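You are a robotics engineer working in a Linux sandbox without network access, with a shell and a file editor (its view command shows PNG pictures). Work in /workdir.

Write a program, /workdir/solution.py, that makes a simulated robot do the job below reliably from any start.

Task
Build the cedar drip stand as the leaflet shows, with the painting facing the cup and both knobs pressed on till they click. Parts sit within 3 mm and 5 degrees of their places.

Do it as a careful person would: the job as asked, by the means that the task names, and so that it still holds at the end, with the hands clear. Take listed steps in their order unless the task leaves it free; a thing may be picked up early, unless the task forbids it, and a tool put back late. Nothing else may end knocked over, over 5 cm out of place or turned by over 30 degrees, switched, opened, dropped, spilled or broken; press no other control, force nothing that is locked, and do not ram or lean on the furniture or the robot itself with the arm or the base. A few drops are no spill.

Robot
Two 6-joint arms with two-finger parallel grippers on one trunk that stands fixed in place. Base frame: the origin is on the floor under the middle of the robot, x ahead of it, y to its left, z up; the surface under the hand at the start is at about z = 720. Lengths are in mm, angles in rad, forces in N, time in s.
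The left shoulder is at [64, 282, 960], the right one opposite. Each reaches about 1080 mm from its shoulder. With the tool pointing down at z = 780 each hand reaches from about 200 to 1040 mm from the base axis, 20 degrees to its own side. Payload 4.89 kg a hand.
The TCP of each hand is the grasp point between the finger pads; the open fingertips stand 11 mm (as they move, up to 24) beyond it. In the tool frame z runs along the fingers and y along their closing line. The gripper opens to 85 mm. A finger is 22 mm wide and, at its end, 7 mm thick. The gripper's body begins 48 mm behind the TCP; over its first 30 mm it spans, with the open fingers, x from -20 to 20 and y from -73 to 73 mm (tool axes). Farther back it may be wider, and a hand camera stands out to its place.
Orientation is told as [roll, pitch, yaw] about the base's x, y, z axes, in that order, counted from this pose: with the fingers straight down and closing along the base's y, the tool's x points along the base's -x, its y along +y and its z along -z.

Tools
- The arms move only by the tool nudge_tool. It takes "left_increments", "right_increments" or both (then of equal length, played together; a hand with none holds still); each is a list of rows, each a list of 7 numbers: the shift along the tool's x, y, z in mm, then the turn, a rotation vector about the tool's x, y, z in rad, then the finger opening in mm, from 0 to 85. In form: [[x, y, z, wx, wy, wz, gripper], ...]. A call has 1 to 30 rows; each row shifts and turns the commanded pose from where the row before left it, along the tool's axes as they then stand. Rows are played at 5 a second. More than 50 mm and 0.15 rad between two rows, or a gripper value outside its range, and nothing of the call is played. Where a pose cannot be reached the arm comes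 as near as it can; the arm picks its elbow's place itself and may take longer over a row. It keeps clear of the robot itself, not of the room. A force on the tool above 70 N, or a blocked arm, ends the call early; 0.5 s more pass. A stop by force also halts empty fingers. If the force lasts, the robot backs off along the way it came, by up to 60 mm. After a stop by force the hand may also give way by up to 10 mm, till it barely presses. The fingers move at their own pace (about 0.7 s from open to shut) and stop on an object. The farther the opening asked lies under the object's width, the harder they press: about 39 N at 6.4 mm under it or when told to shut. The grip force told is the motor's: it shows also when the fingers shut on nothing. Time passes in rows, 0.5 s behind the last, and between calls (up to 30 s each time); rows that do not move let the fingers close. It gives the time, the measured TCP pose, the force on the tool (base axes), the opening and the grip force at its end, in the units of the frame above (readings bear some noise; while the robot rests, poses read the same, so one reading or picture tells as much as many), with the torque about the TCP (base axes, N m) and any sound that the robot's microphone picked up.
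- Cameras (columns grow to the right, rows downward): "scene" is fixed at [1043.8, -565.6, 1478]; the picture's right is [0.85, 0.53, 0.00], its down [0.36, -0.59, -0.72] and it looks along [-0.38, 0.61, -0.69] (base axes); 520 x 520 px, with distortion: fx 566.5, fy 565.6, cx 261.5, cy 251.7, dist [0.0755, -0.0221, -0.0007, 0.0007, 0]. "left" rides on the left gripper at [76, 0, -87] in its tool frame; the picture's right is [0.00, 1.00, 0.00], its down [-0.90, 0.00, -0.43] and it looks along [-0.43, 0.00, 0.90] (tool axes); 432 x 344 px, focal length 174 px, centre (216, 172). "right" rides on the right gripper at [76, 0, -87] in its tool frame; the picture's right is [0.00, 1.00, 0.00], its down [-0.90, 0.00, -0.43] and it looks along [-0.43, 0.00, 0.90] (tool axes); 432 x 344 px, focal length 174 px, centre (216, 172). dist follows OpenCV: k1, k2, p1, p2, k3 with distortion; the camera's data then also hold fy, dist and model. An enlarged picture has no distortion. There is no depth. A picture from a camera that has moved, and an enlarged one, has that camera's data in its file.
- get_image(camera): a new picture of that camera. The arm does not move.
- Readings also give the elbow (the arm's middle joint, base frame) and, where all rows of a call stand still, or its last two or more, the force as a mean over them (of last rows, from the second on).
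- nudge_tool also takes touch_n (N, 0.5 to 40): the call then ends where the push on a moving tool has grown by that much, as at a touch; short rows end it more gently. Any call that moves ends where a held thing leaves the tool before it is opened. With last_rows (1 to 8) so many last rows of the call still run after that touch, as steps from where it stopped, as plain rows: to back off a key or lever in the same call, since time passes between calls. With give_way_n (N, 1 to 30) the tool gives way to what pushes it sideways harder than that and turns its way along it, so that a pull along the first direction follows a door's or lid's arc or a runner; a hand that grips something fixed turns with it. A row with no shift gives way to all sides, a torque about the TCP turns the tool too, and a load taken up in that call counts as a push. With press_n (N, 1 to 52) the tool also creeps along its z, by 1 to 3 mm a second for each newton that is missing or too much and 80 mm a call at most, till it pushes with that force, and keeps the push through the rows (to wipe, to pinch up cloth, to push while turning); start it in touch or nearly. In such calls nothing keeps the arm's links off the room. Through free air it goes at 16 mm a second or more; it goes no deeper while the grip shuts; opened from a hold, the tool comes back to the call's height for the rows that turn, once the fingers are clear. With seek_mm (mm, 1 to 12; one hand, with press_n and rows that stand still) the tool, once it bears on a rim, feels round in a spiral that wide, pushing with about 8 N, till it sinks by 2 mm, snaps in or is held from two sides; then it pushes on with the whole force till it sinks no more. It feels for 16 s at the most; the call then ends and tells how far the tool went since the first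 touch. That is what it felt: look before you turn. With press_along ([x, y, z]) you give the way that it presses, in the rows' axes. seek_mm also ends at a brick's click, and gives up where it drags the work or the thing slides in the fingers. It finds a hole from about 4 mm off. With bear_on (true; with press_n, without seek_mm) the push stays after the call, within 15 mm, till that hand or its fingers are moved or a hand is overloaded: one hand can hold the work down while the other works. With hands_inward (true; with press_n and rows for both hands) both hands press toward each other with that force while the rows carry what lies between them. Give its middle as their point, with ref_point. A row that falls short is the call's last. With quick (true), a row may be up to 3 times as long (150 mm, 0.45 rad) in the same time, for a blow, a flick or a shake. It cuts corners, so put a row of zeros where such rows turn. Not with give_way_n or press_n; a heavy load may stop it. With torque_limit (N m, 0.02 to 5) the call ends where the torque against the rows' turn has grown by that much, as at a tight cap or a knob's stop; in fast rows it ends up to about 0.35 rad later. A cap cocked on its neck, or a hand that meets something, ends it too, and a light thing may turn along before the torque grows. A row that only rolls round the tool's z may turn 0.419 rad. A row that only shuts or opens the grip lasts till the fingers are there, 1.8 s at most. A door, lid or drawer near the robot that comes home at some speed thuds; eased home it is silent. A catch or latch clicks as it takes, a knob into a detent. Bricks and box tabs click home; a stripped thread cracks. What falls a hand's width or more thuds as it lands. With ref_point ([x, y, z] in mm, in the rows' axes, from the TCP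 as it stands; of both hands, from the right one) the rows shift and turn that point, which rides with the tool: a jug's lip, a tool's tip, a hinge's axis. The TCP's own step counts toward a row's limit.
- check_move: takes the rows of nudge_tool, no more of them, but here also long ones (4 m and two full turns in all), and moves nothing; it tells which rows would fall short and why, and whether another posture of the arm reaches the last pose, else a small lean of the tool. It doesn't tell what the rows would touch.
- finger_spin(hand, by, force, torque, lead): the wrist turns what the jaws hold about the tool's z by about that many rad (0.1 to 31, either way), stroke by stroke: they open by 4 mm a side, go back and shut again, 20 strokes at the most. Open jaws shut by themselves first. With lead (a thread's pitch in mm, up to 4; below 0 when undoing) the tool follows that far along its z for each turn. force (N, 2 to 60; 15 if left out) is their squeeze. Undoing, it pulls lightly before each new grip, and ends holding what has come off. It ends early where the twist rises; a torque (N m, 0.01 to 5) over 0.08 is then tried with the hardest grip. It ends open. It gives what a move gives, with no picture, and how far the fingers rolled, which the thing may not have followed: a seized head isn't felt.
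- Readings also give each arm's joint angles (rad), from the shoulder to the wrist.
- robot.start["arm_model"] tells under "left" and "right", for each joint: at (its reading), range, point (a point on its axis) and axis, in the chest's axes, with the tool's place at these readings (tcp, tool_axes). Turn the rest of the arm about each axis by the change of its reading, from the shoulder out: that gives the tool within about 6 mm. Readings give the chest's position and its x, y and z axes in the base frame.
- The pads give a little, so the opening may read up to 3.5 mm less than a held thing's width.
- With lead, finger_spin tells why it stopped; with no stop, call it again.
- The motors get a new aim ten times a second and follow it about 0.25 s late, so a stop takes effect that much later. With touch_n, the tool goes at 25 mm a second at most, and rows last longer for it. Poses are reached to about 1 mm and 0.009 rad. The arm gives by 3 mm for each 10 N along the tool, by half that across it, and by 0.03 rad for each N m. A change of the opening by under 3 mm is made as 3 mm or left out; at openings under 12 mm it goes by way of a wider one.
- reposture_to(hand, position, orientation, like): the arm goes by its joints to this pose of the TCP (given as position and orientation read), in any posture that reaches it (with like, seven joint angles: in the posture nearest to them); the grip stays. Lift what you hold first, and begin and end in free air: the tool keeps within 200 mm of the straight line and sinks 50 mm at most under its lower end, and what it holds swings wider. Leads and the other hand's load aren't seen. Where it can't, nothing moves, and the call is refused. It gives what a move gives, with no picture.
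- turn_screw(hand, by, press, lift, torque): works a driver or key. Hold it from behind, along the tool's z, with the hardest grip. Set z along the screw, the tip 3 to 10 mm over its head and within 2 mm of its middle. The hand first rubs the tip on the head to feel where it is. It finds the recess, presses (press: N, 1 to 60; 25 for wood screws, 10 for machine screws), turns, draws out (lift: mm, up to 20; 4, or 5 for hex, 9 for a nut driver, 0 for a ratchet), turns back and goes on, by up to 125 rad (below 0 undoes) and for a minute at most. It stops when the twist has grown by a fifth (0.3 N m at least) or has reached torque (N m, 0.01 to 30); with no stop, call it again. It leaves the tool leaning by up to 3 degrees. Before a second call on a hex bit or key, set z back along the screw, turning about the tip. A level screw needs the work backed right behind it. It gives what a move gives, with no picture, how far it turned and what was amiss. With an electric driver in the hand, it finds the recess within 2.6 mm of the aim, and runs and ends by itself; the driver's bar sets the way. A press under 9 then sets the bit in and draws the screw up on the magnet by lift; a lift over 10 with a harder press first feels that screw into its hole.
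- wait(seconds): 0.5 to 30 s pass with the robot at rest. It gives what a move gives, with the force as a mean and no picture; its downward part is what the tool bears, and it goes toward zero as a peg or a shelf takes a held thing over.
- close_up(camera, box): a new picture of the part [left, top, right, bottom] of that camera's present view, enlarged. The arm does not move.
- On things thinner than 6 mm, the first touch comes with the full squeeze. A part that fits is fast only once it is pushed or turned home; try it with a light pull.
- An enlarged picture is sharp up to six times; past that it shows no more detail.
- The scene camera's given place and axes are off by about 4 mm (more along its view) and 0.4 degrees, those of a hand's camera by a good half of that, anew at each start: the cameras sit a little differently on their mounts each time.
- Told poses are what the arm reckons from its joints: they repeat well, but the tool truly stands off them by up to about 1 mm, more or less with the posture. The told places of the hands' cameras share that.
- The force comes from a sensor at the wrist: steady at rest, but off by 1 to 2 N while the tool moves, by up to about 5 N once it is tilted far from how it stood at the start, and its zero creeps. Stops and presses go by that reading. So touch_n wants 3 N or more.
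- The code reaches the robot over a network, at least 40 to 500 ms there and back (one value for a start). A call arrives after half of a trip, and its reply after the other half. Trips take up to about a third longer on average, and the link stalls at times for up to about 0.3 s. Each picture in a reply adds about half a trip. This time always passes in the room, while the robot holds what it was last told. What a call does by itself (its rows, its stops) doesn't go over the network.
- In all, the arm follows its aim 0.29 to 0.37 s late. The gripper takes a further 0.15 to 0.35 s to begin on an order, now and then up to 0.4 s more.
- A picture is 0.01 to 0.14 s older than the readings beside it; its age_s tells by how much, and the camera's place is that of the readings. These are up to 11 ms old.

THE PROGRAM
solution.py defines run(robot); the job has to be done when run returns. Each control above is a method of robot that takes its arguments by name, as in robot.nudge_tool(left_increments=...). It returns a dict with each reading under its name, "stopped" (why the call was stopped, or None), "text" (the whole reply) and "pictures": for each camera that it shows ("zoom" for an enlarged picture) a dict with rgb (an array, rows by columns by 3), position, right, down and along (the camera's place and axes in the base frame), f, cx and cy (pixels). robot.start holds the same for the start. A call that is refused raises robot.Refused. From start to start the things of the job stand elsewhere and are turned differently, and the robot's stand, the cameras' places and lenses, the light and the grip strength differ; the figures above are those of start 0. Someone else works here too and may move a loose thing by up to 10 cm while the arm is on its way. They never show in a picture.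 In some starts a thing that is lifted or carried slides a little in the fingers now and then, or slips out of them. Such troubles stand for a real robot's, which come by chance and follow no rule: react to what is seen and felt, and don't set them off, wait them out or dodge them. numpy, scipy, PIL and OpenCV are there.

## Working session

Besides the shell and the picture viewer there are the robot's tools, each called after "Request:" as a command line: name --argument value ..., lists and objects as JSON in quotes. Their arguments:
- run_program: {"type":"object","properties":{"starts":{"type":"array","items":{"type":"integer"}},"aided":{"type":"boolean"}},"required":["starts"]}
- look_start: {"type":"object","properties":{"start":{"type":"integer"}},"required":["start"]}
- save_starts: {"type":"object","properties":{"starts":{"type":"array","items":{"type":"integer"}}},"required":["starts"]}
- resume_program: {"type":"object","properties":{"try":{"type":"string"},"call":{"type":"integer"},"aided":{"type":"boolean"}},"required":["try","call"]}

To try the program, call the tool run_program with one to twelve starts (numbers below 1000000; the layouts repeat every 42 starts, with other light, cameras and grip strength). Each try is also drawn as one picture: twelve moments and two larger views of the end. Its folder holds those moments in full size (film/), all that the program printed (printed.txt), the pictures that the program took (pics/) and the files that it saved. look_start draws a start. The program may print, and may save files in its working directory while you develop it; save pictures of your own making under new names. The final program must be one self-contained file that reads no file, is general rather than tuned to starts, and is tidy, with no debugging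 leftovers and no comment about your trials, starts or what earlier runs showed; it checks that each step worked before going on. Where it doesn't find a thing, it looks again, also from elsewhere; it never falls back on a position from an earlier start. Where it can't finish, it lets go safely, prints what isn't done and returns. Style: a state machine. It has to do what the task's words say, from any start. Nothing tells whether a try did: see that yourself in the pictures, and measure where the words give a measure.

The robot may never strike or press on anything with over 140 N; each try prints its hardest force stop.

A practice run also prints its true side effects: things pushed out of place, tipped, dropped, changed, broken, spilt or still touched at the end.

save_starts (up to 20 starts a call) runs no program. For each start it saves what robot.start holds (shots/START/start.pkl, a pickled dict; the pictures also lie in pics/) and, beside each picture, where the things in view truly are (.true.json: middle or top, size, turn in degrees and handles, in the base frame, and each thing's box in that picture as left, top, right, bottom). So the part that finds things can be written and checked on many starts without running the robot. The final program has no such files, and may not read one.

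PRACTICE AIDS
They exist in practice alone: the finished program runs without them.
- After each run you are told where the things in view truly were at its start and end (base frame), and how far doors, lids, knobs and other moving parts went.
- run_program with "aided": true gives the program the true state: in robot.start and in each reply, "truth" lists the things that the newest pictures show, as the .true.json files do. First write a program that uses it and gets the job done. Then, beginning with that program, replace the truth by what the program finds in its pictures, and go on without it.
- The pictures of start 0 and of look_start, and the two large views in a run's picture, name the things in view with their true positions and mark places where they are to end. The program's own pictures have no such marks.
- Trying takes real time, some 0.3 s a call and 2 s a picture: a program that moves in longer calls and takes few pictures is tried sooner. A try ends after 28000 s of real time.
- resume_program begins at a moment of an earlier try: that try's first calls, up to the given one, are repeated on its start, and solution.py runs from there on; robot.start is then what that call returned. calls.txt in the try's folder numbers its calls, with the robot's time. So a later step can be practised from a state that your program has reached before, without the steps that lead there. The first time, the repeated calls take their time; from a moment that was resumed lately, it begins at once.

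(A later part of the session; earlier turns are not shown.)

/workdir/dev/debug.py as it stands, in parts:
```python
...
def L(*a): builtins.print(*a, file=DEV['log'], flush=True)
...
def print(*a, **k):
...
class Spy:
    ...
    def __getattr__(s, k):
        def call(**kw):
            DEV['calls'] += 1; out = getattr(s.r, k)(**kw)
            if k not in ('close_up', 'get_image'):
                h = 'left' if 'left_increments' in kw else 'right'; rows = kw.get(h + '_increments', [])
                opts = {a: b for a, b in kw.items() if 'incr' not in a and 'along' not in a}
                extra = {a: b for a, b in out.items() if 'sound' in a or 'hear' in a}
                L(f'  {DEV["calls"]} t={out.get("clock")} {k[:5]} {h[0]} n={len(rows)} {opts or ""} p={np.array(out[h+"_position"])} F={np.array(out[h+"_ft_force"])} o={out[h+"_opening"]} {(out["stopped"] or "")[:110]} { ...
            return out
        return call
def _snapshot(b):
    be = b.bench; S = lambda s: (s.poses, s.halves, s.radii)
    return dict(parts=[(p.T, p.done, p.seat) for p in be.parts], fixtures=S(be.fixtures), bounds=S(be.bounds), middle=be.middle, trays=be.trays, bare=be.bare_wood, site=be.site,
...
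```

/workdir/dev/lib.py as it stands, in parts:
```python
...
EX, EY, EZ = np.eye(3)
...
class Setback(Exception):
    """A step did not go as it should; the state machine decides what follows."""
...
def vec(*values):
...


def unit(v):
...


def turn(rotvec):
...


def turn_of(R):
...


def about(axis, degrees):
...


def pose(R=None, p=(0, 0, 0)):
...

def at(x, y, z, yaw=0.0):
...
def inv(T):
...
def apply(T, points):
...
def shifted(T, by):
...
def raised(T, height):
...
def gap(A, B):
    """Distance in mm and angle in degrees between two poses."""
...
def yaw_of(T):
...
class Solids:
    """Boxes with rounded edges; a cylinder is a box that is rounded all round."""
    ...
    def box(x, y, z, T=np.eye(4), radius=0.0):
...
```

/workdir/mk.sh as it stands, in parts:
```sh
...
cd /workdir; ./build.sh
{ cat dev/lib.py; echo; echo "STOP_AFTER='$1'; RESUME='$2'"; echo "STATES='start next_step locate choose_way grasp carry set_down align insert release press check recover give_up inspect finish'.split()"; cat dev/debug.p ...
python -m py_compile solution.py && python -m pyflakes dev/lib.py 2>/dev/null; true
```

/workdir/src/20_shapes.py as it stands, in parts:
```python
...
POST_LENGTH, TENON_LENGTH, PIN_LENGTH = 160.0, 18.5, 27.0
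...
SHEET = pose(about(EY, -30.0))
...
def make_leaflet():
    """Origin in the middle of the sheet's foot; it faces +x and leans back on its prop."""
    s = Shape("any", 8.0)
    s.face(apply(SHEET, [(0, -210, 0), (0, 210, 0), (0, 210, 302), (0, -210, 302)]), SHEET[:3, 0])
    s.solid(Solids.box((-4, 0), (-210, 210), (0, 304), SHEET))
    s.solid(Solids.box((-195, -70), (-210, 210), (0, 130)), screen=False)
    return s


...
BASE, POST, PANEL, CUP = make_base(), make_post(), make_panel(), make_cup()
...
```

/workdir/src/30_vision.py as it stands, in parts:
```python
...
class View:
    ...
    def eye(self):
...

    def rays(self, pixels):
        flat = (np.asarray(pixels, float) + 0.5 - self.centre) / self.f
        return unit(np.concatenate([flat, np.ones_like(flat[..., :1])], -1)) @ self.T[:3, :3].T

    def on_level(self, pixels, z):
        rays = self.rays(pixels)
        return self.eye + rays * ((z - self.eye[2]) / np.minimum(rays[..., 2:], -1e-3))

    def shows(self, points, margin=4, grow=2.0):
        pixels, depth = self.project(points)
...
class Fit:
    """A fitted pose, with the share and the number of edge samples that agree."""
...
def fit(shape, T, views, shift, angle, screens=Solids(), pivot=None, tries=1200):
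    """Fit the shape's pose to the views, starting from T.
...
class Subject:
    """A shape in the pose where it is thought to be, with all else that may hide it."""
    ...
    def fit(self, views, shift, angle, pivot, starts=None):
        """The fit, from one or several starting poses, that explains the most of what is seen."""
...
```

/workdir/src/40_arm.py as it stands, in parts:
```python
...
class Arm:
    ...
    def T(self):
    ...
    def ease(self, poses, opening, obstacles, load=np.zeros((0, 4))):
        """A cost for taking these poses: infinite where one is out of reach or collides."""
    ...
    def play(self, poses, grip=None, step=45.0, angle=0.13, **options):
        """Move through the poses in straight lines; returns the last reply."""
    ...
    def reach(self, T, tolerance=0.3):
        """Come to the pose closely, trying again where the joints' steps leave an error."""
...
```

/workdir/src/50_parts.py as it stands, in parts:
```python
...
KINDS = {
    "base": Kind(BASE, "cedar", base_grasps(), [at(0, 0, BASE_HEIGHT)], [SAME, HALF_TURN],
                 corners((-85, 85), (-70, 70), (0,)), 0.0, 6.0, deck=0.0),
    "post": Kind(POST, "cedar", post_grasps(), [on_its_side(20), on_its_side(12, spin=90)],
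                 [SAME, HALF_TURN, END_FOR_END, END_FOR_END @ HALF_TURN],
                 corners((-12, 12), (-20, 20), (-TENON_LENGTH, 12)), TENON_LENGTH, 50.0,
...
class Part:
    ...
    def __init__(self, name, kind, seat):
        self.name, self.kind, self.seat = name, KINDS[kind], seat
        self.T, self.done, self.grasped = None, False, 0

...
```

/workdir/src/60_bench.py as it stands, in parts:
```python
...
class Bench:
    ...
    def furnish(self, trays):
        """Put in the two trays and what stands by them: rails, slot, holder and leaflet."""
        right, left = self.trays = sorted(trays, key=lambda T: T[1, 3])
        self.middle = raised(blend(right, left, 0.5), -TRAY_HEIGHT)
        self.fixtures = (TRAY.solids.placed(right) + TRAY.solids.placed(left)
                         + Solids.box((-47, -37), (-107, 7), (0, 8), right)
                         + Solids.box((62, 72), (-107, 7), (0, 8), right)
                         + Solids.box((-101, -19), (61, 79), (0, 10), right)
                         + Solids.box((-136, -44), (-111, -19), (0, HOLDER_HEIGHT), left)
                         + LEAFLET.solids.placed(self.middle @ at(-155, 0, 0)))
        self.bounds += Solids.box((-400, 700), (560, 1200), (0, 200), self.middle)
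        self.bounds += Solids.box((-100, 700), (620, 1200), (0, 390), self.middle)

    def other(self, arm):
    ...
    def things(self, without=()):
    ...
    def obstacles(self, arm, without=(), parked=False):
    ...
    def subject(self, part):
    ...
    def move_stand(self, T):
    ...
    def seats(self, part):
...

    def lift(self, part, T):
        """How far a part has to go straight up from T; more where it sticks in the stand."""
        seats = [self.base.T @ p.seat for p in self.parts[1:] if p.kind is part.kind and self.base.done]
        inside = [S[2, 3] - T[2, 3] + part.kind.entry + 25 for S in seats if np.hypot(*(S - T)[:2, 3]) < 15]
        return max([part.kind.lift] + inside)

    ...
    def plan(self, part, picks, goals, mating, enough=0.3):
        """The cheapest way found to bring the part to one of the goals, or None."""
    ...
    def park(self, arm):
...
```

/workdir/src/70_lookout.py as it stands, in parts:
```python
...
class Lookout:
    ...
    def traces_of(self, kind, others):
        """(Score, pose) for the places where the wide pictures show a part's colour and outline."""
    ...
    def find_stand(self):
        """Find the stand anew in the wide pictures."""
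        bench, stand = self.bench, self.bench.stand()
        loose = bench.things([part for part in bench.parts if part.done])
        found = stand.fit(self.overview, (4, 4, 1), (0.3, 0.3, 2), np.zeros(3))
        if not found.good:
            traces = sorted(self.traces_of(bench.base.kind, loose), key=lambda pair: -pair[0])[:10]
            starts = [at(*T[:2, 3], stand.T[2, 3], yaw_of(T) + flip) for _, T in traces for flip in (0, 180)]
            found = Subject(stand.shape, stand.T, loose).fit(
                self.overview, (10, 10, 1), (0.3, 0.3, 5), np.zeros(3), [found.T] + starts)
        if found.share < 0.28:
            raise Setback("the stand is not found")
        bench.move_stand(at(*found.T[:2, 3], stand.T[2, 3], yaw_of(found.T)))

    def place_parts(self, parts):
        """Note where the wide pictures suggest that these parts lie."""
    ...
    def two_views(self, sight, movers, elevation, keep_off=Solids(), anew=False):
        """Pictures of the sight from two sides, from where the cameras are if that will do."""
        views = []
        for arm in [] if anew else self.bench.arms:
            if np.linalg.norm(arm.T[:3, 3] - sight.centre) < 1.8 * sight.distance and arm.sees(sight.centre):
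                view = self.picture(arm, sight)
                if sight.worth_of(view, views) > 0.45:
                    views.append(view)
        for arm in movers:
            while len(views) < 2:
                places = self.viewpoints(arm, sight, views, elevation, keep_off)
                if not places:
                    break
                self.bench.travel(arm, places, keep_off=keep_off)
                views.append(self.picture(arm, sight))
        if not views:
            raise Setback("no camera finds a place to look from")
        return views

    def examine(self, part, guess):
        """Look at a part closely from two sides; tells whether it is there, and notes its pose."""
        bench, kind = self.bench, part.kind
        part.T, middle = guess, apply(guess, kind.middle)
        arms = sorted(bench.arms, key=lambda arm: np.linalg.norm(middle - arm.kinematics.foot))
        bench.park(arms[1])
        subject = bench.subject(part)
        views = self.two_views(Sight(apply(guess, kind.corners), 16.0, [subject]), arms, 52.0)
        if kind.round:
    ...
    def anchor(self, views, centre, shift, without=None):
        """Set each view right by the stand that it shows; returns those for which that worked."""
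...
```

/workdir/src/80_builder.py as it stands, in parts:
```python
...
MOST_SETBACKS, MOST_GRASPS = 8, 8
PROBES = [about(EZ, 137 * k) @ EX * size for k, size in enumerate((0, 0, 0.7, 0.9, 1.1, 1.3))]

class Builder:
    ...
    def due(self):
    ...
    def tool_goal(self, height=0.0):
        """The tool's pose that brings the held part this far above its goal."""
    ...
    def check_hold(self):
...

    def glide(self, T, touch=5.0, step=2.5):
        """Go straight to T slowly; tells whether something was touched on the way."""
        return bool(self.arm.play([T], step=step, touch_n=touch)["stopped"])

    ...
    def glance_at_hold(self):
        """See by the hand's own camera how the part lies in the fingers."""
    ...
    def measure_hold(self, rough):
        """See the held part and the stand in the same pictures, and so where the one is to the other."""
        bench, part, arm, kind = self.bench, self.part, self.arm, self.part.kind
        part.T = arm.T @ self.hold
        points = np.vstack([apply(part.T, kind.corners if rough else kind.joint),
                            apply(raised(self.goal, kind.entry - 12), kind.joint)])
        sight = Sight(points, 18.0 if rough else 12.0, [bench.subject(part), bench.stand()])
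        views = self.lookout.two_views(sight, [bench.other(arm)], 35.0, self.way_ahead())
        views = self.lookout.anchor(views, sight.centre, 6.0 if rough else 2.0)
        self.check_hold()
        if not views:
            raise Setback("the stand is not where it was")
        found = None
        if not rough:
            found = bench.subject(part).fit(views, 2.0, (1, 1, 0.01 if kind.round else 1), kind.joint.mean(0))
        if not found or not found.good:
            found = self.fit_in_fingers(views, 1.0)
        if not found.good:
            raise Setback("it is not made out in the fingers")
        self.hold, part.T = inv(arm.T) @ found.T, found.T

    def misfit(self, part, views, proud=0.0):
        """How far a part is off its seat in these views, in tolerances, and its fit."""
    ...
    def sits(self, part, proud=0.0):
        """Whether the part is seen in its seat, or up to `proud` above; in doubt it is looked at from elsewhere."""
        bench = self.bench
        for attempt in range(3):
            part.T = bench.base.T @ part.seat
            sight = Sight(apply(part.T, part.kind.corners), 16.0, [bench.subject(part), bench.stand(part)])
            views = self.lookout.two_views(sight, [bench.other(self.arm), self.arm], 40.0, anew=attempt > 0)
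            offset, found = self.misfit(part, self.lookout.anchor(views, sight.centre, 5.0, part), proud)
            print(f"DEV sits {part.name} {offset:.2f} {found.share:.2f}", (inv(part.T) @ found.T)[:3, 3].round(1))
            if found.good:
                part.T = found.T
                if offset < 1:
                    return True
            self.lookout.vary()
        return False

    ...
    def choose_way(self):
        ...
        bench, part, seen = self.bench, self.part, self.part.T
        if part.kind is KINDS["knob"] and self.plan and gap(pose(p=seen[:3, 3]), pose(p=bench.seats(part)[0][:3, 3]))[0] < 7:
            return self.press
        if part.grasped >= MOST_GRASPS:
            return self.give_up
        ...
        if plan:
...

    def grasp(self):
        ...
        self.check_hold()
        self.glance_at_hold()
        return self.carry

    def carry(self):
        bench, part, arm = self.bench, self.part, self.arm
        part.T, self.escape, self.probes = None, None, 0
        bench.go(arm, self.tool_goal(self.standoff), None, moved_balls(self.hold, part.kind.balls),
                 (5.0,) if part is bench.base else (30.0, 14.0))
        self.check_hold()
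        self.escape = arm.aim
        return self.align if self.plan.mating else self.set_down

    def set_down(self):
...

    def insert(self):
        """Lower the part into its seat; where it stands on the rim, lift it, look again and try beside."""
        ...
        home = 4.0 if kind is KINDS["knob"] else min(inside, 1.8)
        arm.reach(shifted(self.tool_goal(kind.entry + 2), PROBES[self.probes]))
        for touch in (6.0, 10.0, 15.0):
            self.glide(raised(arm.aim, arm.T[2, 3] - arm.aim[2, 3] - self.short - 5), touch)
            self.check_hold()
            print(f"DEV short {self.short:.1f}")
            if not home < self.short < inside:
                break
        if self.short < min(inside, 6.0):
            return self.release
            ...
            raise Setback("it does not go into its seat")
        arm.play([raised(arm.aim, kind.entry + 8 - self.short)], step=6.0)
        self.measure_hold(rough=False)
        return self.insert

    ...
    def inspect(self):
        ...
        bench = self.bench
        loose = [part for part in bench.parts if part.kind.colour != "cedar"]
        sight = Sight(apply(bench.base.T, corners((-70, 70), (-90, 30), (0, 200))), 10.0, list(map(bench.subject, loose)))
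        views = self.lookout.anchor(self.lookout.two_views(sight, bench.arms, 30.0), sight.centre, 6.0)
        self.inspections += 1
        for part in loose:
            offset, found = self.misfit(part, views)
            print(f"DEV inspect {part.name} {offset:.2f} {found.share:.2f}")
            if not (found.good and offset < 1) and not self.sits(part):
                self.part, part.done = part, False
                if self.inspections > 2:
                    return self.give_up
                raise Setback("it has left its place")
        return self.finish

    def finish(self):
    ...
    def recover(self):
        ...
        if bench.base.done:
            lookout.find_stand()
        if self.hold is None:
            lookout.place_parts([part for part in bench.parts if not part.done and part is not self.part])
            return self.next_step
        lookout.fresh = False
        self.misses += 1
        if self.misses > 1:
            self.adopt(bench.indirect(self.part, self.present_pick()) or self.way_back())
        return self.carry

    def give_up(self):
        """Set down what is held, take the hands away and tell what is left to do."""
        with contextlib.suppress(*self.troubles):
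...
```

```bash
cd /workdir && cp -r src bak/src_010 && python - <<'E'
def sub(path, a, b, n=1):
    s = open(path).read()
    assert s.count(a) >= 1, (path, a)
    assert n == 0 or s.count(a) == n, (path, a, s.count(a))
    open(path, 'w').write(s.replace(a, b))
S, V, A, P, B, K, U = ['src/' + f for f in '20_shapes.py 30_vision.py 40_arm.py 50_parts.py 60_bench.py 70_lookout.py 80_builder.py'.split()]
sub(S, "Solids.box((-4, 0), (-210, 210), (0, 304), SHEET)", "Solids.box((-4, 5), (-210, 210), (0, 304), SHEET)")
sub(V, '''    def on_level(self, pixels, z):
        rays = self.rays(pixels)
        return self.eye + rays * ((z - self.eye[2]) / np.minimum(rays[..., 2:], -1e-3))

''', '')
sub(V, '''    def rays(self, pixels):
        flat = (np.asarray(pixels, float) + 0.5 - self.centre) / self.f
        return unit(np.concatenate([flat, np.ones_like(flat[..., :1])], -1)) @ self.T[:3, :3].T

''', '')
sub(B, '''                         + Solids.box((-136, -44)''', '''                         + Solids.box((10, 130), (-60, -52), (0, 12), left)
                         + Solids.box((10, 130), (52, 60), (0, 12), left)
                         + Solids.box((-136, -44)''')
sub(K, '''        """Find the stand anew in the wide pictures."""
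        bench, stand = self.bench, self.bench.stand()
        loose = bench.things([part for part in bench.parts if part.done])
        found = stand.fit(self.overview, (4, 4, 1), (0.3, 0.3, 2), np.zeros(3))
        if not found.good:
            traces = sorted(self.traces_of(bench.base.kind, loose), key=lambda pair: -pair[0])[:10]
            starts = [at(*T[:2, 3], stand.T[2, 3], yaw_of(T) + flip) for _, T in traces for flip in (0, 180)]
            found = Subject(stand.shape, stand.T, loose).fit(
                self.overview, (10, 10, 1), (0.3, 0.3, 5), np.zeros(3), [found.T] + starts)
        if found.share < 0.28:
            raise Setback("the stand is not found")
        bench.move_stand(at(*found.T[:2, 3], stand.T[2, 3], yaw_of(found.T)))
''', '''        """Find the stand anew in the wide pictures, whole or by its base alone."""
        bench, stand = self.bench, self.bench.stand()
        found = bench.subject(bench.base).fit(self.overview, (4, 4, 1), (0.3, 0.3, 2), np.zeros(3))
        if found.share < 0.5:
            loose = bench.things([part for part in bench.parts if part.done])
            traces = sorted(self.traces_of(bench.base.kind, loose), key=lambda pair: -pair[0])[:10]
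            starts = [at(*T[:2, 3], stand.T[2, 3], yaw_of(T) + flip) for _, T in traces for flip in (0, 180)]
            found = max((Subject(shape, stand.T, loose).fit(self.overview, (10, 10, 1), (0.3, 0.3, 5), np.zeros(3),
                                                            [stand.T] + starts)
                         for shape in (stand.shape, BASE)), key=Fit.worth)
        if not found.good:
            raise Setback("the stand is not found")
        if max(gap(found.T, stand.T)) > 4:
            bench.move_stand(at(*found.T[:2, 3], stand.T[2, 3], yaw_of(found.T)))

    def strike_off(self, views, shift):
        """Count as not built in, and return, the parts that these views ought to show and do not."""
        parts = [part for part in self.bench.parts[1:] if part.done]
        fits = [self.bench.subject(part).fit(views, shift, 0.5, part.kind.middle) for part in parts]
        gone = [part for part, found in zip(parts, fits) if found.count > 50 and found.share < 0.27]
        for part in gone:
            part.done = False
        return gone
''')
sub(U, '''PROBES = [about(EZ, 137 * k) @ EX * size for k, size in enumerate((0, 0, 0.7, 0.9, 1.1, 1.3))]''',
 '''PROBES = [np.zeros(3)] * 2 + [about(EZ, 144 * k) @ EX * 2.2 for k in range(5)]
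LEAN = 22.0''')
sub(U, '''    def glide(self''', '''    def check_stand(self, views):
        for part in self.lookout.strike_off(views, 1.5):
            raise Setback(f"the {part.name} has left its place")

    def glide(self''')
sub(U, '''            raise Setback("the stand is not where it was")
''', '''            raise Setback("the stand is not where it was")
        self.check_stand(views)
''')
sub(U, '''            offset, found = self.misfit(part, self.lookout.anchor(views, sight.centre, 5.0, part), proud)
''', '''            views = self.lookout.anchor(views, sight.centre, 5.0, part)
            offset, found = self.misfit(part, views, proud)
''')
sub(U, '''                if offset < 1:
                    return True
''', '''                if offset < 1:
                    self.check_stand(views)
                    return True
''')
sub(U, '''        if part.kind is KINDS["knob"] and self.plan and gap(pose(p=seen[:3, 3]), pose(p=bench.seats(part)[0][:3, 3]))[0] < 7:
            return self.press
''', '''        if part.grasped > part.excused and bench.nearly_seated(part):
            part.excused = part.grasped
            return self.press if part.kind is KINDS["knob"] else self.check
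''')
sub(P, "self.T, self.done, self.grasped = None, False, 0", "self.T, self.done, self.grasped, self.excused = None, False, 0, 0")
sub(B, '''    def lift(self, part, T):''', '''    def nearly_seated(self, part):
        """Whether the part has come to lie in its seat, as far as a first look can tell."""
        distance, degrees = min((gap(part.T, seat) for seat in self.seats(part)), key=sum)
        return distance < 7 and degrees < 12 and self.base.done

    def lift(self, part, T):''')
sub(U, '''        self.glance_at_hold()
        self.glide(self.tool_goal(self.standoff), step=6.0)
        self.glide(self.tool_goal(-6), 4.0)
        self.check_hold()
        if self.short > 6:
            raise Setback("something is in the way where it is to be set down")
        return self.release
''', '''        self.glance_at_hold()
        if self.part.kind is KINDS["panel"]:
            slide = self.hold @ self.plan.grasp.T
            self.hold = pose(turn(turn_of(slide[:3, :3]) * EY), slide[:3, 3] * (1, 0, 1)) @ inv(self.plan.grasp.T)
        for probe in PROBES[1:]:
            self.glide(shifted(self.tool_goal(self.standoff), probe / 2), step=6.0)
            self.glide(shifted(self.tool_goal(-6), probe / 2), 4.0)
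            self.check_hold()
            if self.short < 6:
                return self.release
        raise Setback("something is in the way where it is to be set down")
''')
sub(U, '''    def insert(self):''', '''    def lean_in(self, aside):
        """Lead the panel into the grooves: leaning, its lower edge finds them; then it is set upright."""
        bench, arm = self.bench, self.arm

        def leaning(side, share, across, height):
            edge = pose(about(EX, -side * share * LEAN), vec(0, side * across, POST_LENGTH + height) + aside)
            return self.goal @ edge @ at(0, -3 * side, 0) @ inv(self.hold)

        bench.park(bench.other(arm))
        around = bench.obstacles(arm, [self.part])
        side = min((1, -1), key=lambda s: arm.ease([leaning(s, k, 1.2, 5) for k in (0.5, 1)], arm.opening, around))
        arm.play([leaning(side, share, 1.2, 5) for share in np.linspace(0, 1, 5)])
        arm.reach(leaning(side, 1, 1.2, 2))
        self.glide(leaning(side, 1, 1.2, -5), 3.0, 1.0)
        depth = apply(inv(self.goal) @ arm.T @ self.hold, (0, 3 * side, 0))[2] - POST_LENGTH
        arm.play([leaning(side, 1 - t, 4.5 + 0.9 * t, depth + 0.6 - 2.5 * t) for t in np.linspace(0, 1, 12)],
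                 step=4.0, touch_n=5.0)
        self.glide(leaning(side, 0, 5, -10), step=2.0)
        if self.short < POST_LENGTH - 7:
            self.glide(leaning(side, 0, 3, -30), step=3.0)

    def insert(self):''')
sub(U, '''        arm.reach(shifted(self.tool_goal(kind.entry + 2), PROBES[self.probes]))
        for touch in (6.0, 10.0, 15.0):
            self.glide(raised(arm.aim, arm.T[2, 3] - arm.aim[2, 3] - self.short - 5), touch)
            self.check_hold()
            print(f"DEV short {self.short:.1f}")
            if not home < self.short < inside:
                break
''', '''        if kind is KINDS["panel"]:
            self.lean_in(PROBES[self.probes] * 0.6)
        else:
            arm.reach(shifted(self.tool_goal(kind.entry + 2), PROBES[self.probes]))
        for touch in (6.0, 10.0, 15.0):
            self.check_hold()
            self.glide(raised(arm.aim, arm.T[2, 3] - arm.aim[2, 3] - self.short - 5), touch)
            print(f"DEV short {self.short:.1f}")
            if not home < self.short < inside:
                break
        self.check_hold()
''')
sub(U, '''        arm.play([raised(arm.aim, kind.entry + 8 - self.short)], step=6.0)
''', '''        arm.play([raised(arm.aim, kind.entry + 8 - self.short), self.tool_goal(kind.entry + 8)], step=6.0)
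''')
sub(U, '''            lookout.find_stand()
        if self.hold is None:
            lookout.place_parts([part for part in bench.parts if not part.done and part is not self.part])
            return self.next_step
        lookout.fresh = False
        self.misses += 1
        if self.misses > 1:
''', '''            lookout.find_stand()
            lookout.strike_off(lookout.overview, 3.0)
        if self.hold is None:
            lookout.place_parts([part for part in bench.parts if not part.done and part is not self.part])
            return self.next_step
        lookout.fresh = False
        self.misses += 1
        if self.plan.final and self.due is not self.part:
            lookout.place_parts([self.due])
            self.misses += 2
        if self.misses > 2:
''')
sub(U, '''        loose = [part for part in bench.parts if part.kind.colour != "cedar"]
''', '''        loose = [part for part in bench.parts if part.kind.colour != "cedar"]
''')
s=open('dev/debug.py').read()
s=s.replace("""{extra or ""}')
""","""{extra or ""}')
                tail = [l for l in out['text'].split('\\n') if 'short' in l or 'could not' in l]
                if tail: L('      TEXT', tail)
""")
open('dev/debug.py','w').write(s)
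E
grep -n "rays\|on_level" src/*.py dev/*.py | head; ./mk.sh; python dev/names.py
```

```text
src/20_shapes.py:21:        parts = np.broadcast_arrays(points, tangents, normals, inwards)
src/50_parts.py:105:    stores  the holders that the trays have for it, as (tray, pose on that tray)
src/60_bench.py:29:        self.middle, self.trays, self.bare_wood, self.site = None, [], None, None
src/60_bench.py:31:    def furnish(self, trays):
src/60_bench.py:32:        """Put in the two trays and what stands by them: rails, slot, holder and leaflet."""
src/60_bench.py:33:        right, left = self.trays = sorted(trays, key=lambda T: T[1, 3])
src/60_bench.py:177:        """Bare places on the table and the trays, away from the stand, the roomiest first."""
src/60_bench.py:180:        for tray in self.trays:
src/60_bench.py:223:        """Poses for the base between the trays, the handiest first."""
src/70_lookout.py:75:        """Find the trays and the collecting cup; tells whether that worked."""
undefined set()
unused []
self attrs undefined {'sort', 'append'}
unused consts []
long [650, 747, 1259, 1599, 1658, 1882, 2086, 2133]
```

```bash
cd /workdir && cat > dev/ed.py <<'E'
def sub(path, a, b, n=1):
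    s = open(path).read()
    assert s.count(a) >= 1, (path, a)
    assert n == 0 or s.count(a) == n, (path, a, s.count(a))
    open(path, 'w').write(s.replace(a, b))
G, S, V, A, P, B, K, U = ['/workdir/src/' + f for f in '10_geometry.py 20_shapes.py 30_vision.py 40_arm.py 50_parts.py 60_bench.py 70_lookout.py 80_builder.py'.split()]
E
cd dev && python - <<'E'
from ed import *
sub(U, '''    def check_stand(self, views):
        for part in self.lookout.strike_off(views, 1.5):
            raise Setback(f"the {part.name} has left its place")

''', '')
sub(U, '''        self.check_stand(views)
        found = None
''', '''        if self.lookout.strike_off(views, 1.5):
            raise Setback(f"the {self.due.name} has left its place")
        found = None
''')
sub(U, '''                    self.check_stand(views)
''', '''                    self.lookout.strike_off(views, 1.5)
''')
sub(U, '''        self.inspections += 1
        for part in loose:
            offset, found = self.misfit(part, views)
            print(f"DEV inspect {part.name} {offset:.2f} {found.share:.2f}")
            if not (found.good and offset < 1) and not self.sits(part):
                self.part, part.done = part, False
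                if self.inspections > 2:
                    return self.give_up
                raise Setback("it has left its place")
        return self.finish
''', '''        if not views:
            raise Setback("the stand is not where it was")
        self.lookout.strike_off(views, 1.5)
        for part in loose:
            offset, found = self.misfit(part, views)
            print(f"DEV inspect {part.name} {offset:.2f} {found.share:.2f}")
            part.done = (found.good and offset < 1) or self.sits(part)
        self.inspections += 1
        if self.due:
            return self.next_step if self.inspections < 3 else self.give_up
        return self.finish
''')
E
cd .. && ./mk.sh && python dev/names.py | head -3
```

```text
undefined set()
unused []
self attrs undefined {'sort', 'append'}
```

Request:
run_program --starts '[2,6,7,13,4,5]'

```text
start 2: the program ran to its end; ended at 1193 s after 465 calls; force stops 0; side effects: none; picture: runs/018_start2/film.png
truly, at the start (base frame, mm): cedar stand base middle [842.0, -116.0, 732.0], turned 161.0 degrees; grooved post middle [787.0, -445.0, 756.0], turned 89.0 degrees; grooved post middle [788.0, -382.0, 756.0], turned 89.0 degrees; painted panel middle [718.0, -292.0, 788.0], turned 179.0 degrees; little blue cup middle [707.0, 300.0, 749.0], turned 175.0 degrees; cedar top board middle [852.0, 127.0, 747.0], turned 89.0 degrees; new coffee sock middle [692.0, 89.0, 786.0], turned 179.0 degrees; dark knob middle [833.0, -293.0, 744.0], turned 89.0 degrees; dark knob middle [1008.0, -265.0, 732.0], turned 37.0 degrees; drip stand leaflet middle [529.0, -115.0, 853.0], turned 89.0 degrees; sock board middle [783.0, 127.0, 769.0], turned 89.0 degrees; post board middle [778.0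, -363.0, 735.0], turned 89.0 degrees; white collecting cup middle [485.0, -595.0, 745.0], turned 90.0 degrees
truly, at the end (base frame, mm): cedar stand base middle [750.0, -118.0, 732.0], turned -141.0 degrees; grooved post middle [811.0, -96.0, 825.0], turned -141.0 degrees; grooved post middle [714.0, -173.0, 825.0], turned 38.0 degrees; painted panel middle [762.0, -134.0, 800.0], turned -141.0 degrees; little blue cup middle [735.0, -100.0, 769.0], turned 155.0 degrees; cedar top board middle [750.0, -119.0, 907.0], turned -141.0 degrees; new coffee sock middle [718.0, -80.0, 882.0], turned -138.0 degrees; dark knob middle [714.0, -173.0, 930.0], turned 159.0 degrees; dark knob middle [810.0, -96.0, 930.0], turned 123.0 degrees
truly, parts that move: corn mill crank turns from 0 (shut) to 360 (open) degrees: -0 at the start, -0 to -0 on the way, -0 at the end
setback with the second knob: the right arm was stopped on its way: None
setback with the second knob: the cup has left its place
the drip stand is built

start 6: the program ran to its end; ended at 1086 s after 401 calls; force stops 0; side effects: none; picture: runs/018_start6/film.png
truly, at the start (base frame, mm): cedar stand base middle [856.0, 29.0, 732.0], turned 90.0 degrees; grooved post middle [794.0, -301.0, 756.0], turned 88.0 degrees; grooved post middle [796.0, -238.0, 756.0], turned 88.0 degrees; painted panel middle [728.0, -147.0, 788.0], turned 178.0 degrees; little blue cup middle [726.0, 504.0, 749.0], turned -127.0 degrees; cedar top board middle [870.0, 269.0, 747.0], turned 88.0 degrees; new coffee sock middle [709.0, 234.0, 786.0], turned 178.0 degrees; dark knob middle [845.0, -161.0, 740.0], turned 8.0 degrees; dark knob middle [680.0, -77.0, 732.0], turned 77.0 degrees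; sock board middle [800.0, 271.0, 769.0], turned 88.0 degrees; drip stand leaflet middle [542.0, 33.0, 853.0], turned 88.0 degrees; post board middle [786.0, -219.0, 735.0], turned 88.0 degrees
truly, at the end (base frame, mm): cedar stand base middle [763.0, 25.0, 732.0], turned -141.0 degrees; grooved post middle [728.0, -30.0, 825.0], turned 39.0 degrees; grooved post middle [824.0, 49.0, 825.0], turned -140.0 degrees; painted panel middle [776.0, 10.0, 800.0], turned -141.0 degrees; little blue cup middle [749.0, 44.0, 769.0], turned 153.0 degrees; cedar top board middle [763.0, 25.0, 907.0], turned -140.0 degrees; new coffee sock middle [731.0, 62.0, 882.0], turned -138.0 degrees; dark knob middle [824.0, 49.0, 930.0], turned 140.0 degrees; dark knob middle [728.0, -30.0, 930.0], turned -155.0 degrees; white collecting cup middle [485.0, -445.0, 745.0], turned 90.0 degrees
truly, parts that move: corn mill crank turns from 0 (shut) to 360 (open) degrees: -0 at the start, -0 to -0 on the way, -0 at the end
the drip stand is built

start 7: the program ran to its end; ended at 1476 s after 464 calls; force stops 0; side effects: none; picture: runs/018_start7/film.png
truly, at the start (base frame, mm): cedar stand base middle [855.0, -55.0, 732.0], turned 163.0 degrees; grooved post middle [846.0, -392.0, 756.0], turned 90.0 degrees; grooved post middle [846.0, -329.0, 756.0], turned 90.0 degrees; painted panel middle [775.0, -240.0, 788.0], turned 180.0 degrees; little blue cup middle [783.0, 317.0, 754.0], turned -172.0 degrees; cedar top board middle [905.0, 180.0, 747.0], turned 90.0 degrees; new coffee sock middle [745.0, 141.0, 786.0], turned -180.0 degrees; dark knob middle [890.0, -240.0, 744.0], turned 90.0 degrees; dark knob middle [1037.0, -278.0, 732.0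], turned -22.0 degrees; drip stand leaflet middle [584.0, -65.0, 853.0], turned 90.0 degrees; sock board middle [835.0, 180.0, 769.0], turned 90.0 degrees; white collecting cup middle [535.0, -545.0, 745.0], turned 90.0 degrees; post board middle [835.0, -310.0, 735.0], turned 90.0 degrees
truly, at the end (base frame, mm): cedar stand base middle [805.0, -66.0, 732.0], turned 33.0 degrees; grooved post middle [846.0, -16.0, 824.0], turned -148.0 degrees; grooved post middle [742.0, -82.0, 824.0], turned 33.0 degrees; painted panel middle [794.0, -48.0, 800.0], turned 33.0 degrees; little blue cup middle [563.0, 345.0, 749.0], turned 172.0 degrees; cedar top board middle [905.0, 180.0, 747.0], turned 90.0 degrees; new coffee sock middle [745.0, 141.0, 786.0], turned 180.0 degrees; dark knob middle [890.0, -240.0, 744.0], turned 90.0 degrees; dark knob middle [1038.0, -279.0, 732.0], turned -21.0 degrees; sock board middle [835.0, 180.0, 769.0], turned 90.0 degrees; drip stand leaflet middle [584.0, -65.0, 853.0], turned 90.0 degrees
truly, parts that move: corn mill crank turns from 0 (shut) to 360 (open) degrees: -0 at the start, -0 to -0 on the way, -0 at the end; mailer back wall turns from 90 (shut) to 0 (open) degrees: -0 at the start, -0 to -0 on the way, -0 at the end; mailer right inner wall turns from 90 (shut) to 0 (open) degrees: 0 at the start, 0 to 0 on the way, 0 at the end; mailer right outer wall turns from 90 (shut) to 0 (open) degrees: 0 at the start, 0 to 0 on the way, 0 at the end
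setback with the base: the right arm was stopped on its way: stopped in row 10 (right hand): the held thing left the tool; the commanded pose is now the measured one
setback with the base: the right arm was stopped on its way: stopped in row 5 (right hand): the held thing left the tool; the commanded pose is now the measured one
setback with the first post: no camera finds a place to look from
setback with the first post: no camera finds a place to look from
setback with the first post: no camera finds a place to look from
setback with the cup: the right arm finds no free way
setback with the cup: the right arm finds no free way
setback with the cup: the right arm finds no free way
setback with the cup: the right arm finds no free way
setback with the cup: the right arm finds no free way
setback with the cup: the right arm finds no free way
setback with the cup: the right arm finds no free way
setback with the cup: the right arm finds no free way
setback with the cup: the right arm finds no free way
not done: cup, top board, first knob, second knob, sock

start 13: the program ran to its end; ended at 969 s after 341 calls; force stops 0; side effects: none; picture: runs/018_start13/film.png
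truly, at the start (base frame, mm): cedar stand base middle [747.0, -113.0, 732.0], turned -9.0 degrees; grooved post middle [699.0, -444.0, 756.0], turned 91.0 degrees; grooved post middle [698.0, -381.0, 756.0], turned 91.0 degrees; painted panel middle [625.0, -293.0, 788.0], turned -179.0 degrees; little blue cup middle [556.0, 240.0, 757.0], turned -173.0 degrees; cedar top board middle [746.0, 130.0, 747.0], turned 91.0 degrees; new coffee sock middle [587.0, 87.0, 786.0], turned -179.0 degrees; dark knob middle [756.0, -262.0, 740.0], turned -84.0 degrees; dark knob middle [630.0, -192.0, 732.0], turned -109.0 degrees; post board middle [687.0, -362.0, 735.0], turned 91.0 degrees; sock board middle [676.0, 128.0, 769.0], turned 91.0 degrees; drip stand leaflet middle [430.0, -123.0, 853.0], turned 91.0 degrees
truly, at the end (base frame, mm): cedar stand base middle [651.0, -117.0, 732.0], turned -138.0 degrees; grooved post middle [711.0, -90.0, 824.0], turned -139.0 degrees; grooved post middle [619.0, -173.0, 824.0], turned 43.0 degrees; painted panel middle [617.0, -257.0, 743.0], turned -178.0 degrees; little blue cup middle [556.0, 240.0, 757.0], turned -173.0 degrees; cedar top board middle [746.0, 130.0, 747.0], turned 91.0 degrees; new coffee sock middle [587.0, 87.0, 786.0], turned -179.0 degrees; dark knob middle [752.0, -263.0, 740.0], turned -157.0 degrees; dark knob middle [542.0, -213.0, 733.0], turned -68.0 degrees
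truly, parts that move: corn mill crank turns from 0 (shut) to 360 (open) degrees: -0 at the start, -0 to -0 on the way, -0 at the end
setback with the first knob: the right arm was stopped on its way: stopped in row 6 (right hand): the held thing left the tool; the commanded pose is now the measured one
setback with the panel: the right arm was stopped on its way: stopped in row 5 (right hand): the held thing left the tool; the commanded pose is now the measured one
setback with the panel: it is not found
setback with the panel: it is not found
setback with the panel: it is not found
setback with the panel: it is not found
setback with the panel: it is not found
setback with the panel: it is not found
setback with the panel: it is not found
setback with the panel: it is not found
not done: panel, cup, top board, first knob, second knob, sock

start 4: the program ran to its end; ended at 1055 s after 410 calls; force stops 0; side effects: none; picture: runs/018_start4/film.png
truly, at the start (base frame, mm): cedar stand base middle [752.0, -72.0, 732.0], turned 101.0 degrees; grooved post middle [764.0, -397.0, 756.0], turned 91.0 degrees; grooved post middle [763.0, -334.0, 756.0], turned 91.0 degrees; painted panel middle [690.0, -247.0, 788.0], turned -179.0 degrees; little blue cup middle [582.0, 391.0, 749.0], turned -146.0 degrees; cedar top board middle [810.0, 176.0, 747.0], turned 91.0 degrees; new coffee sock middle [651.0, 133.0, 786.0], turned -179.0 degrees; dark knob middle [805.0, -244.0, 744.0], turned 91.0 degrees; dark knob middle [927.0, -14.0, 732.0], turned -92.0 degrees; post board middle [752.0, -316.0, 735.0], turned 91.0 degrees; sock board middle [740.0, 174.0, 769.0], turned 91.0 degrees; drip stand leaflet middle [495.0, -77.0, 853.0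], turned 91.0 degrees; white collecting cup middle [435.0, -545.0, 745.0], turned 90.0 degrees
truly, at the end (base frame, mm): cedar stand base middle [716.0, -70.0, 732.0], turned -137.0 degrees; grooved post middle [775.0, -43.0, 825.0], turned -137.0 degrees; grooved post middle [685.0, -128.0, 824.0], turned 43.0 degrees; painted panel middle [731.0, -85.0, 800.0], turned -137.0 degrees; little blue cup middle [700.0, -53.0, 769.0], turned -14.0 degrees; cedar top board middle [716.0, -71.0, 907.0], turned -137.0 degrees; new coffee sock middle [682.0, -33.0, 881.0], turned -136.0 degrees; dark knob middle [685.0, -128.0, 930.0], turned 90.0 degrees; dark knob middle [775.0, -43.0, 930.0], turned 133.0 degrees; white collecting cup middle [435.0, -545.0, 745.0], turned 90.0 degrees
truly, parts that move: corn mill crank turns from 0 (shut) to 360 (open) degrees: -0 at the start, -0 to -0 on the way, -0 at the end
setback with the base: it is no longer where it was
the drip stand is built

start 5: the program ran to its end; ended at 1323 s after 467 calls; force stops 0; side effects: none; picture: runs/018_start5/film.png
truly, at the start (base frame, mm): cedar stand base middle [739.0, -64.0, 732.0], turned -69.0 degrees; grooved post middle [696.0, -392.0, 756.0], turned 90.0 degrees; grooved post middle [696.0, -329.0, 756.0], turned 90.0 degrees; painted panel middle [625.0, -240.0, 788.0], turned 180.0 degrees; little blue cup middle [421.0, 271.0, 749.0], turned -102.0 degrees; cedar top board middle [755.0, 180.0, 747.0], turned 90.0 degrees; new coffee sock middle [595.0, 141.0, 786.0], turned -180.0 degrees; dark knob middle [729.0, -229.0, 740.0], turned -5.0 degrees; dark knob middle [825.0, -233.0, 740.0], turned -5.0 degrees; drip stand leaflet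 middle [434.0, -65.0, 853.0], turned 90.0 degrees; sock board middle [685.0, 180.0, 769.0], turned 90.0 degrees; post board middle [685.0, -310.0, 735.0], turned 90.0 degrees; white collecting cup middle [385.0, -545.0, 745.0], turned 90.0 degrees
truly, at the end (base frame, mm): cedar stand base middle [654.0, -65.0, 732.0], turned -134.0 degrees; grooved post middle [712.0, -35.0, 824.0], turned -134.0 degrees; grooved post middle [626.0, -124.0, 824.0], turned 45.0 degrees; painted panel middle [669.0, -80.0, 800.0], turned -134.0 degrees; little blue cup middle [637.0, -48.0, 769.0], turned 33.0 degrees; cedar top board middle [654.0, -66.0, 907.0], turned -134.0 degrees; new coffee sock middle [595.0, 141.0, 786.0], turned -180.0 degrees; dark knob middle [725.0, -114.0, 736.0], turned -85.0 degrees; dark knob middle [712.0, -35.0, 930.0], turned 117.0 degrees; white collecting cup middle [385.0, -545.0, 745.0], turned 90.0 degrees
truly, parts that move: corn mill crank turns from 0 (shut) to 360 (open) degrees: -0 at the start, -0 to -0 on the way, -0 at the end; mailer back wall turns from 90 (shut) to 0 (open) degrees: -0 at the start, -0 to -0 on the way, -0 at the end
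setback with the second knob: the right arm was stopped on its way: stopped in row 17 (right hand): the held thing left the tool; the commanded pose is now the measured one
setback with the second knob: it is not found
setback with the second knob: no grasp is found for it
setback with the second knob: no grasp is found for it
setback with the second knob: no grasp is found for it
setback with the second knob: no grasp is found for it
setback with the second knob: no grasp is found for it
setback with the second knob: no grasp is found for it
setback with the second knob: no grasp is found for it
not done: second knob, sock
```

```bash
cd /workdir; for s in 7 13 5; do echo "#### $s"; grep -n -B7 "left the tool" runs/018_start$s/log.txt | grep -v SETBACK | sed 's/ stopped in row \([0-9]*\)[^{]*/ STOP\1 /; s/  */ /g' | cut -c1-170; done; grep -h -B1 TEXT runs/018_start*/log.txt | cut -c1-330 | head -12
```

```text
#### 7
38- 32 t=103.8 nudge r n=26 {'touch_n': 3.0} p=[863.5 -33.4 755.8] F=[0. 0.6 1.2] o=72.4 STOP26 
39- 33 t=105.0 nudge r n=1 p=[863.3 -33.2 758.9] F=[-0.3 0.7 -0.2] o=72.4 
40- 34 t=107.4 nudge r n=1 p=[863.5 -32.9 759.3] F=[0.8 0.5 0.6] o=58.8 
41- 35 t=108.7 nudge r n=1 p=[863.1 -33.3 763.3] F=[-0.2 0.3 -3.1] o=58.8 
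42- fit#3 base views 1 share 0.92 n 215 moved [0.48 0.17 0.38] [-0.19 0.13 0.19] 0.0s
43- fit#4 base views 1 share 0.92 n 215 moved [0.49 0.18 0.38] [-0.2 0.14 0.2 ] 0.2s
44-== carry [base] call 36 cpu 71
45: 37 t=112.9 nudge r n=19 p=[844.4 -60.5 766.5] F=[-0.3 1.5 0. ] o=52.8 STOP10 
--
71- 62 t=212.4 nudge r n=26 {'touch_n': 3.0} p=[852.6 -50.2 755.7] F=[0. 1. 0.7] o=72.4 STOP26 
72- 63 t=213.7 nudge r n=1 p=[852.3 -50.3 758.9] F=[ 0.3 0.5 -0.2] o=72.4 
73- 64 t=216.1 nudge r n=1 p=[852.8 -50.7 759.3] F=[-1.2 -0.2 0. ] o=58.8 
74- 65 t=217.3 nudge r n=1 p=[852.8 -50.4 764.1] F=[ 0. 1.4 -3.3] o=58.8 
75- fit#7 base views 1 share 0.94 n 215 moved [0.38 0.16 0.4 ] [-0.21 0.04 -0.07] 0.0s
76- fit#8 base views 1 share 0.94 n 215 moved [0.38 0.16 0.4 ] [-0.22 0.04 -0.07] 0.3s
77-== carry [base] call 66 cpu 107
78: 67 t=220.5 nudge r n=17 p=[847.4 -56.8 778.9] F=[0.1 1.4 0.5] o=52.8 STOP5 
#### 13
37- fit#2 knob views 1 share 0.95 n 110 moved [ 0.05 -0.02 -0.02] [ 0.08 -0.03 0. ] 0.0s
38- 32 t=99.3 nudge r n=14 {'touch_n': 5.0} p=[ 633.9 -193.4 748.5] F=[-0.2 0.4 1.4] o=37.1 
39- 33 t=101.7 nudge r n=1 p=[ 633.9 -193.3 748.6] F=[-0.5 0.5 1.5] o=24.5 
40- 34 t=103.1 nudge r n=3 p=[ 634.1 -193. 783.2] F=[0.1 0.6 0.5] o=24.5 
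41- fit#3 knob views 1 share 0.94 n 61 moved [-0.19 0.03 0.34] [ 0.25 0.19 -0. ] 0.0s
42- fit#4 knob views 1 share 0.93 n 62 moved [-0.16 -0.09 0.4 ] [0.67 0.35 0. ] 0.1s
43-== carry [first knob] call 35 cpu 84
44: 36 t=106.0 nudge r n=27 p=[ 596.8 -198.6 917.6] F=[0.3 0.9 0.5] o=12.9 STOP6 {'heard': 'thud'}
--
203- fit#44 panel views 1 share 0.98 n 158 moved [0.09 0.12 0.27] [ 0.17 -0.07 0.07] 0.0s
204- 149 t=434.7 nudge r n=14 {'touch_n': 5.0} p=[ 624.9 -293.7 847.9] F=[0.5 0.5 1.4] o=22.0 
205- 150 t=436.3 nudge r n=1 p=[ 624.9 -293.7 847.8] F=[0.5 0.4 1.7] o=5.9 
206- 151 t=437.7 nudge r n=3 p=[ 625.1 -293.7 883.1] F=[0.3 0.5 0.9] o=5.9 
207- fit#45 panel views 1 share 0.98 n 112 moved [-0.11 -0.17 0.51] [ 0.06 -0.04 -0.05] 0.0s
208- fit#46 panel views 1 share 0.99 n 112 moved [-0.11 -0.15 1.04] [ 0.07 -0.07 -0.08] 0.2s
209-== carry [panel] call 152 cpu 143
210: 153 t=440.1 nudge r n=22 p=[ 586.1 -293.2 966.1] F=[1. 0.6 0.3] o=0.0 STOP5 
#### 5
457- fit#158 knob views 1 share 0.82 n 213 moved [ 0.51 -0.01 -0.51] [0.14 0.16 0. ] 0.0s
458- 286 t=772.3 nudge r n=14 {'touch_n': 5.0} p=[ 727.9 -224.5 753.7] F=[ 0. -0.2 0.7] o=36.7 
459- 287 t=774.5 nudge r n=1 p=[ 728. -224.5 753.7] F=[-0.1 -0.2 0.8] o=24.0 
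460- 288 t=776.0 nudge r n=3 p=[ 727.7 -224.3 789.2] F=[-0.1 -0.1 -0.2] o=24.0 
461- fit#159 knob views 1 share 0.93 n 168 moved [-0.08 1.44 0.86] [ 0.23 0.5 -0. ] 0.0s
462- fit#160 knob views 1 share 0.93 n 169 moved [-0.06 1.76 0.78] [0.29 0.6 0.04] 0.2s
463-== carry [second knob] call 289 cpu 162
464: 290 t=781.7 nudge r n=30 p=[ 636.2 -215.2 957.9] F=[-0.2 -0.2 0.6] o=12.4 STOP17 {'heard': 'thud'}
```

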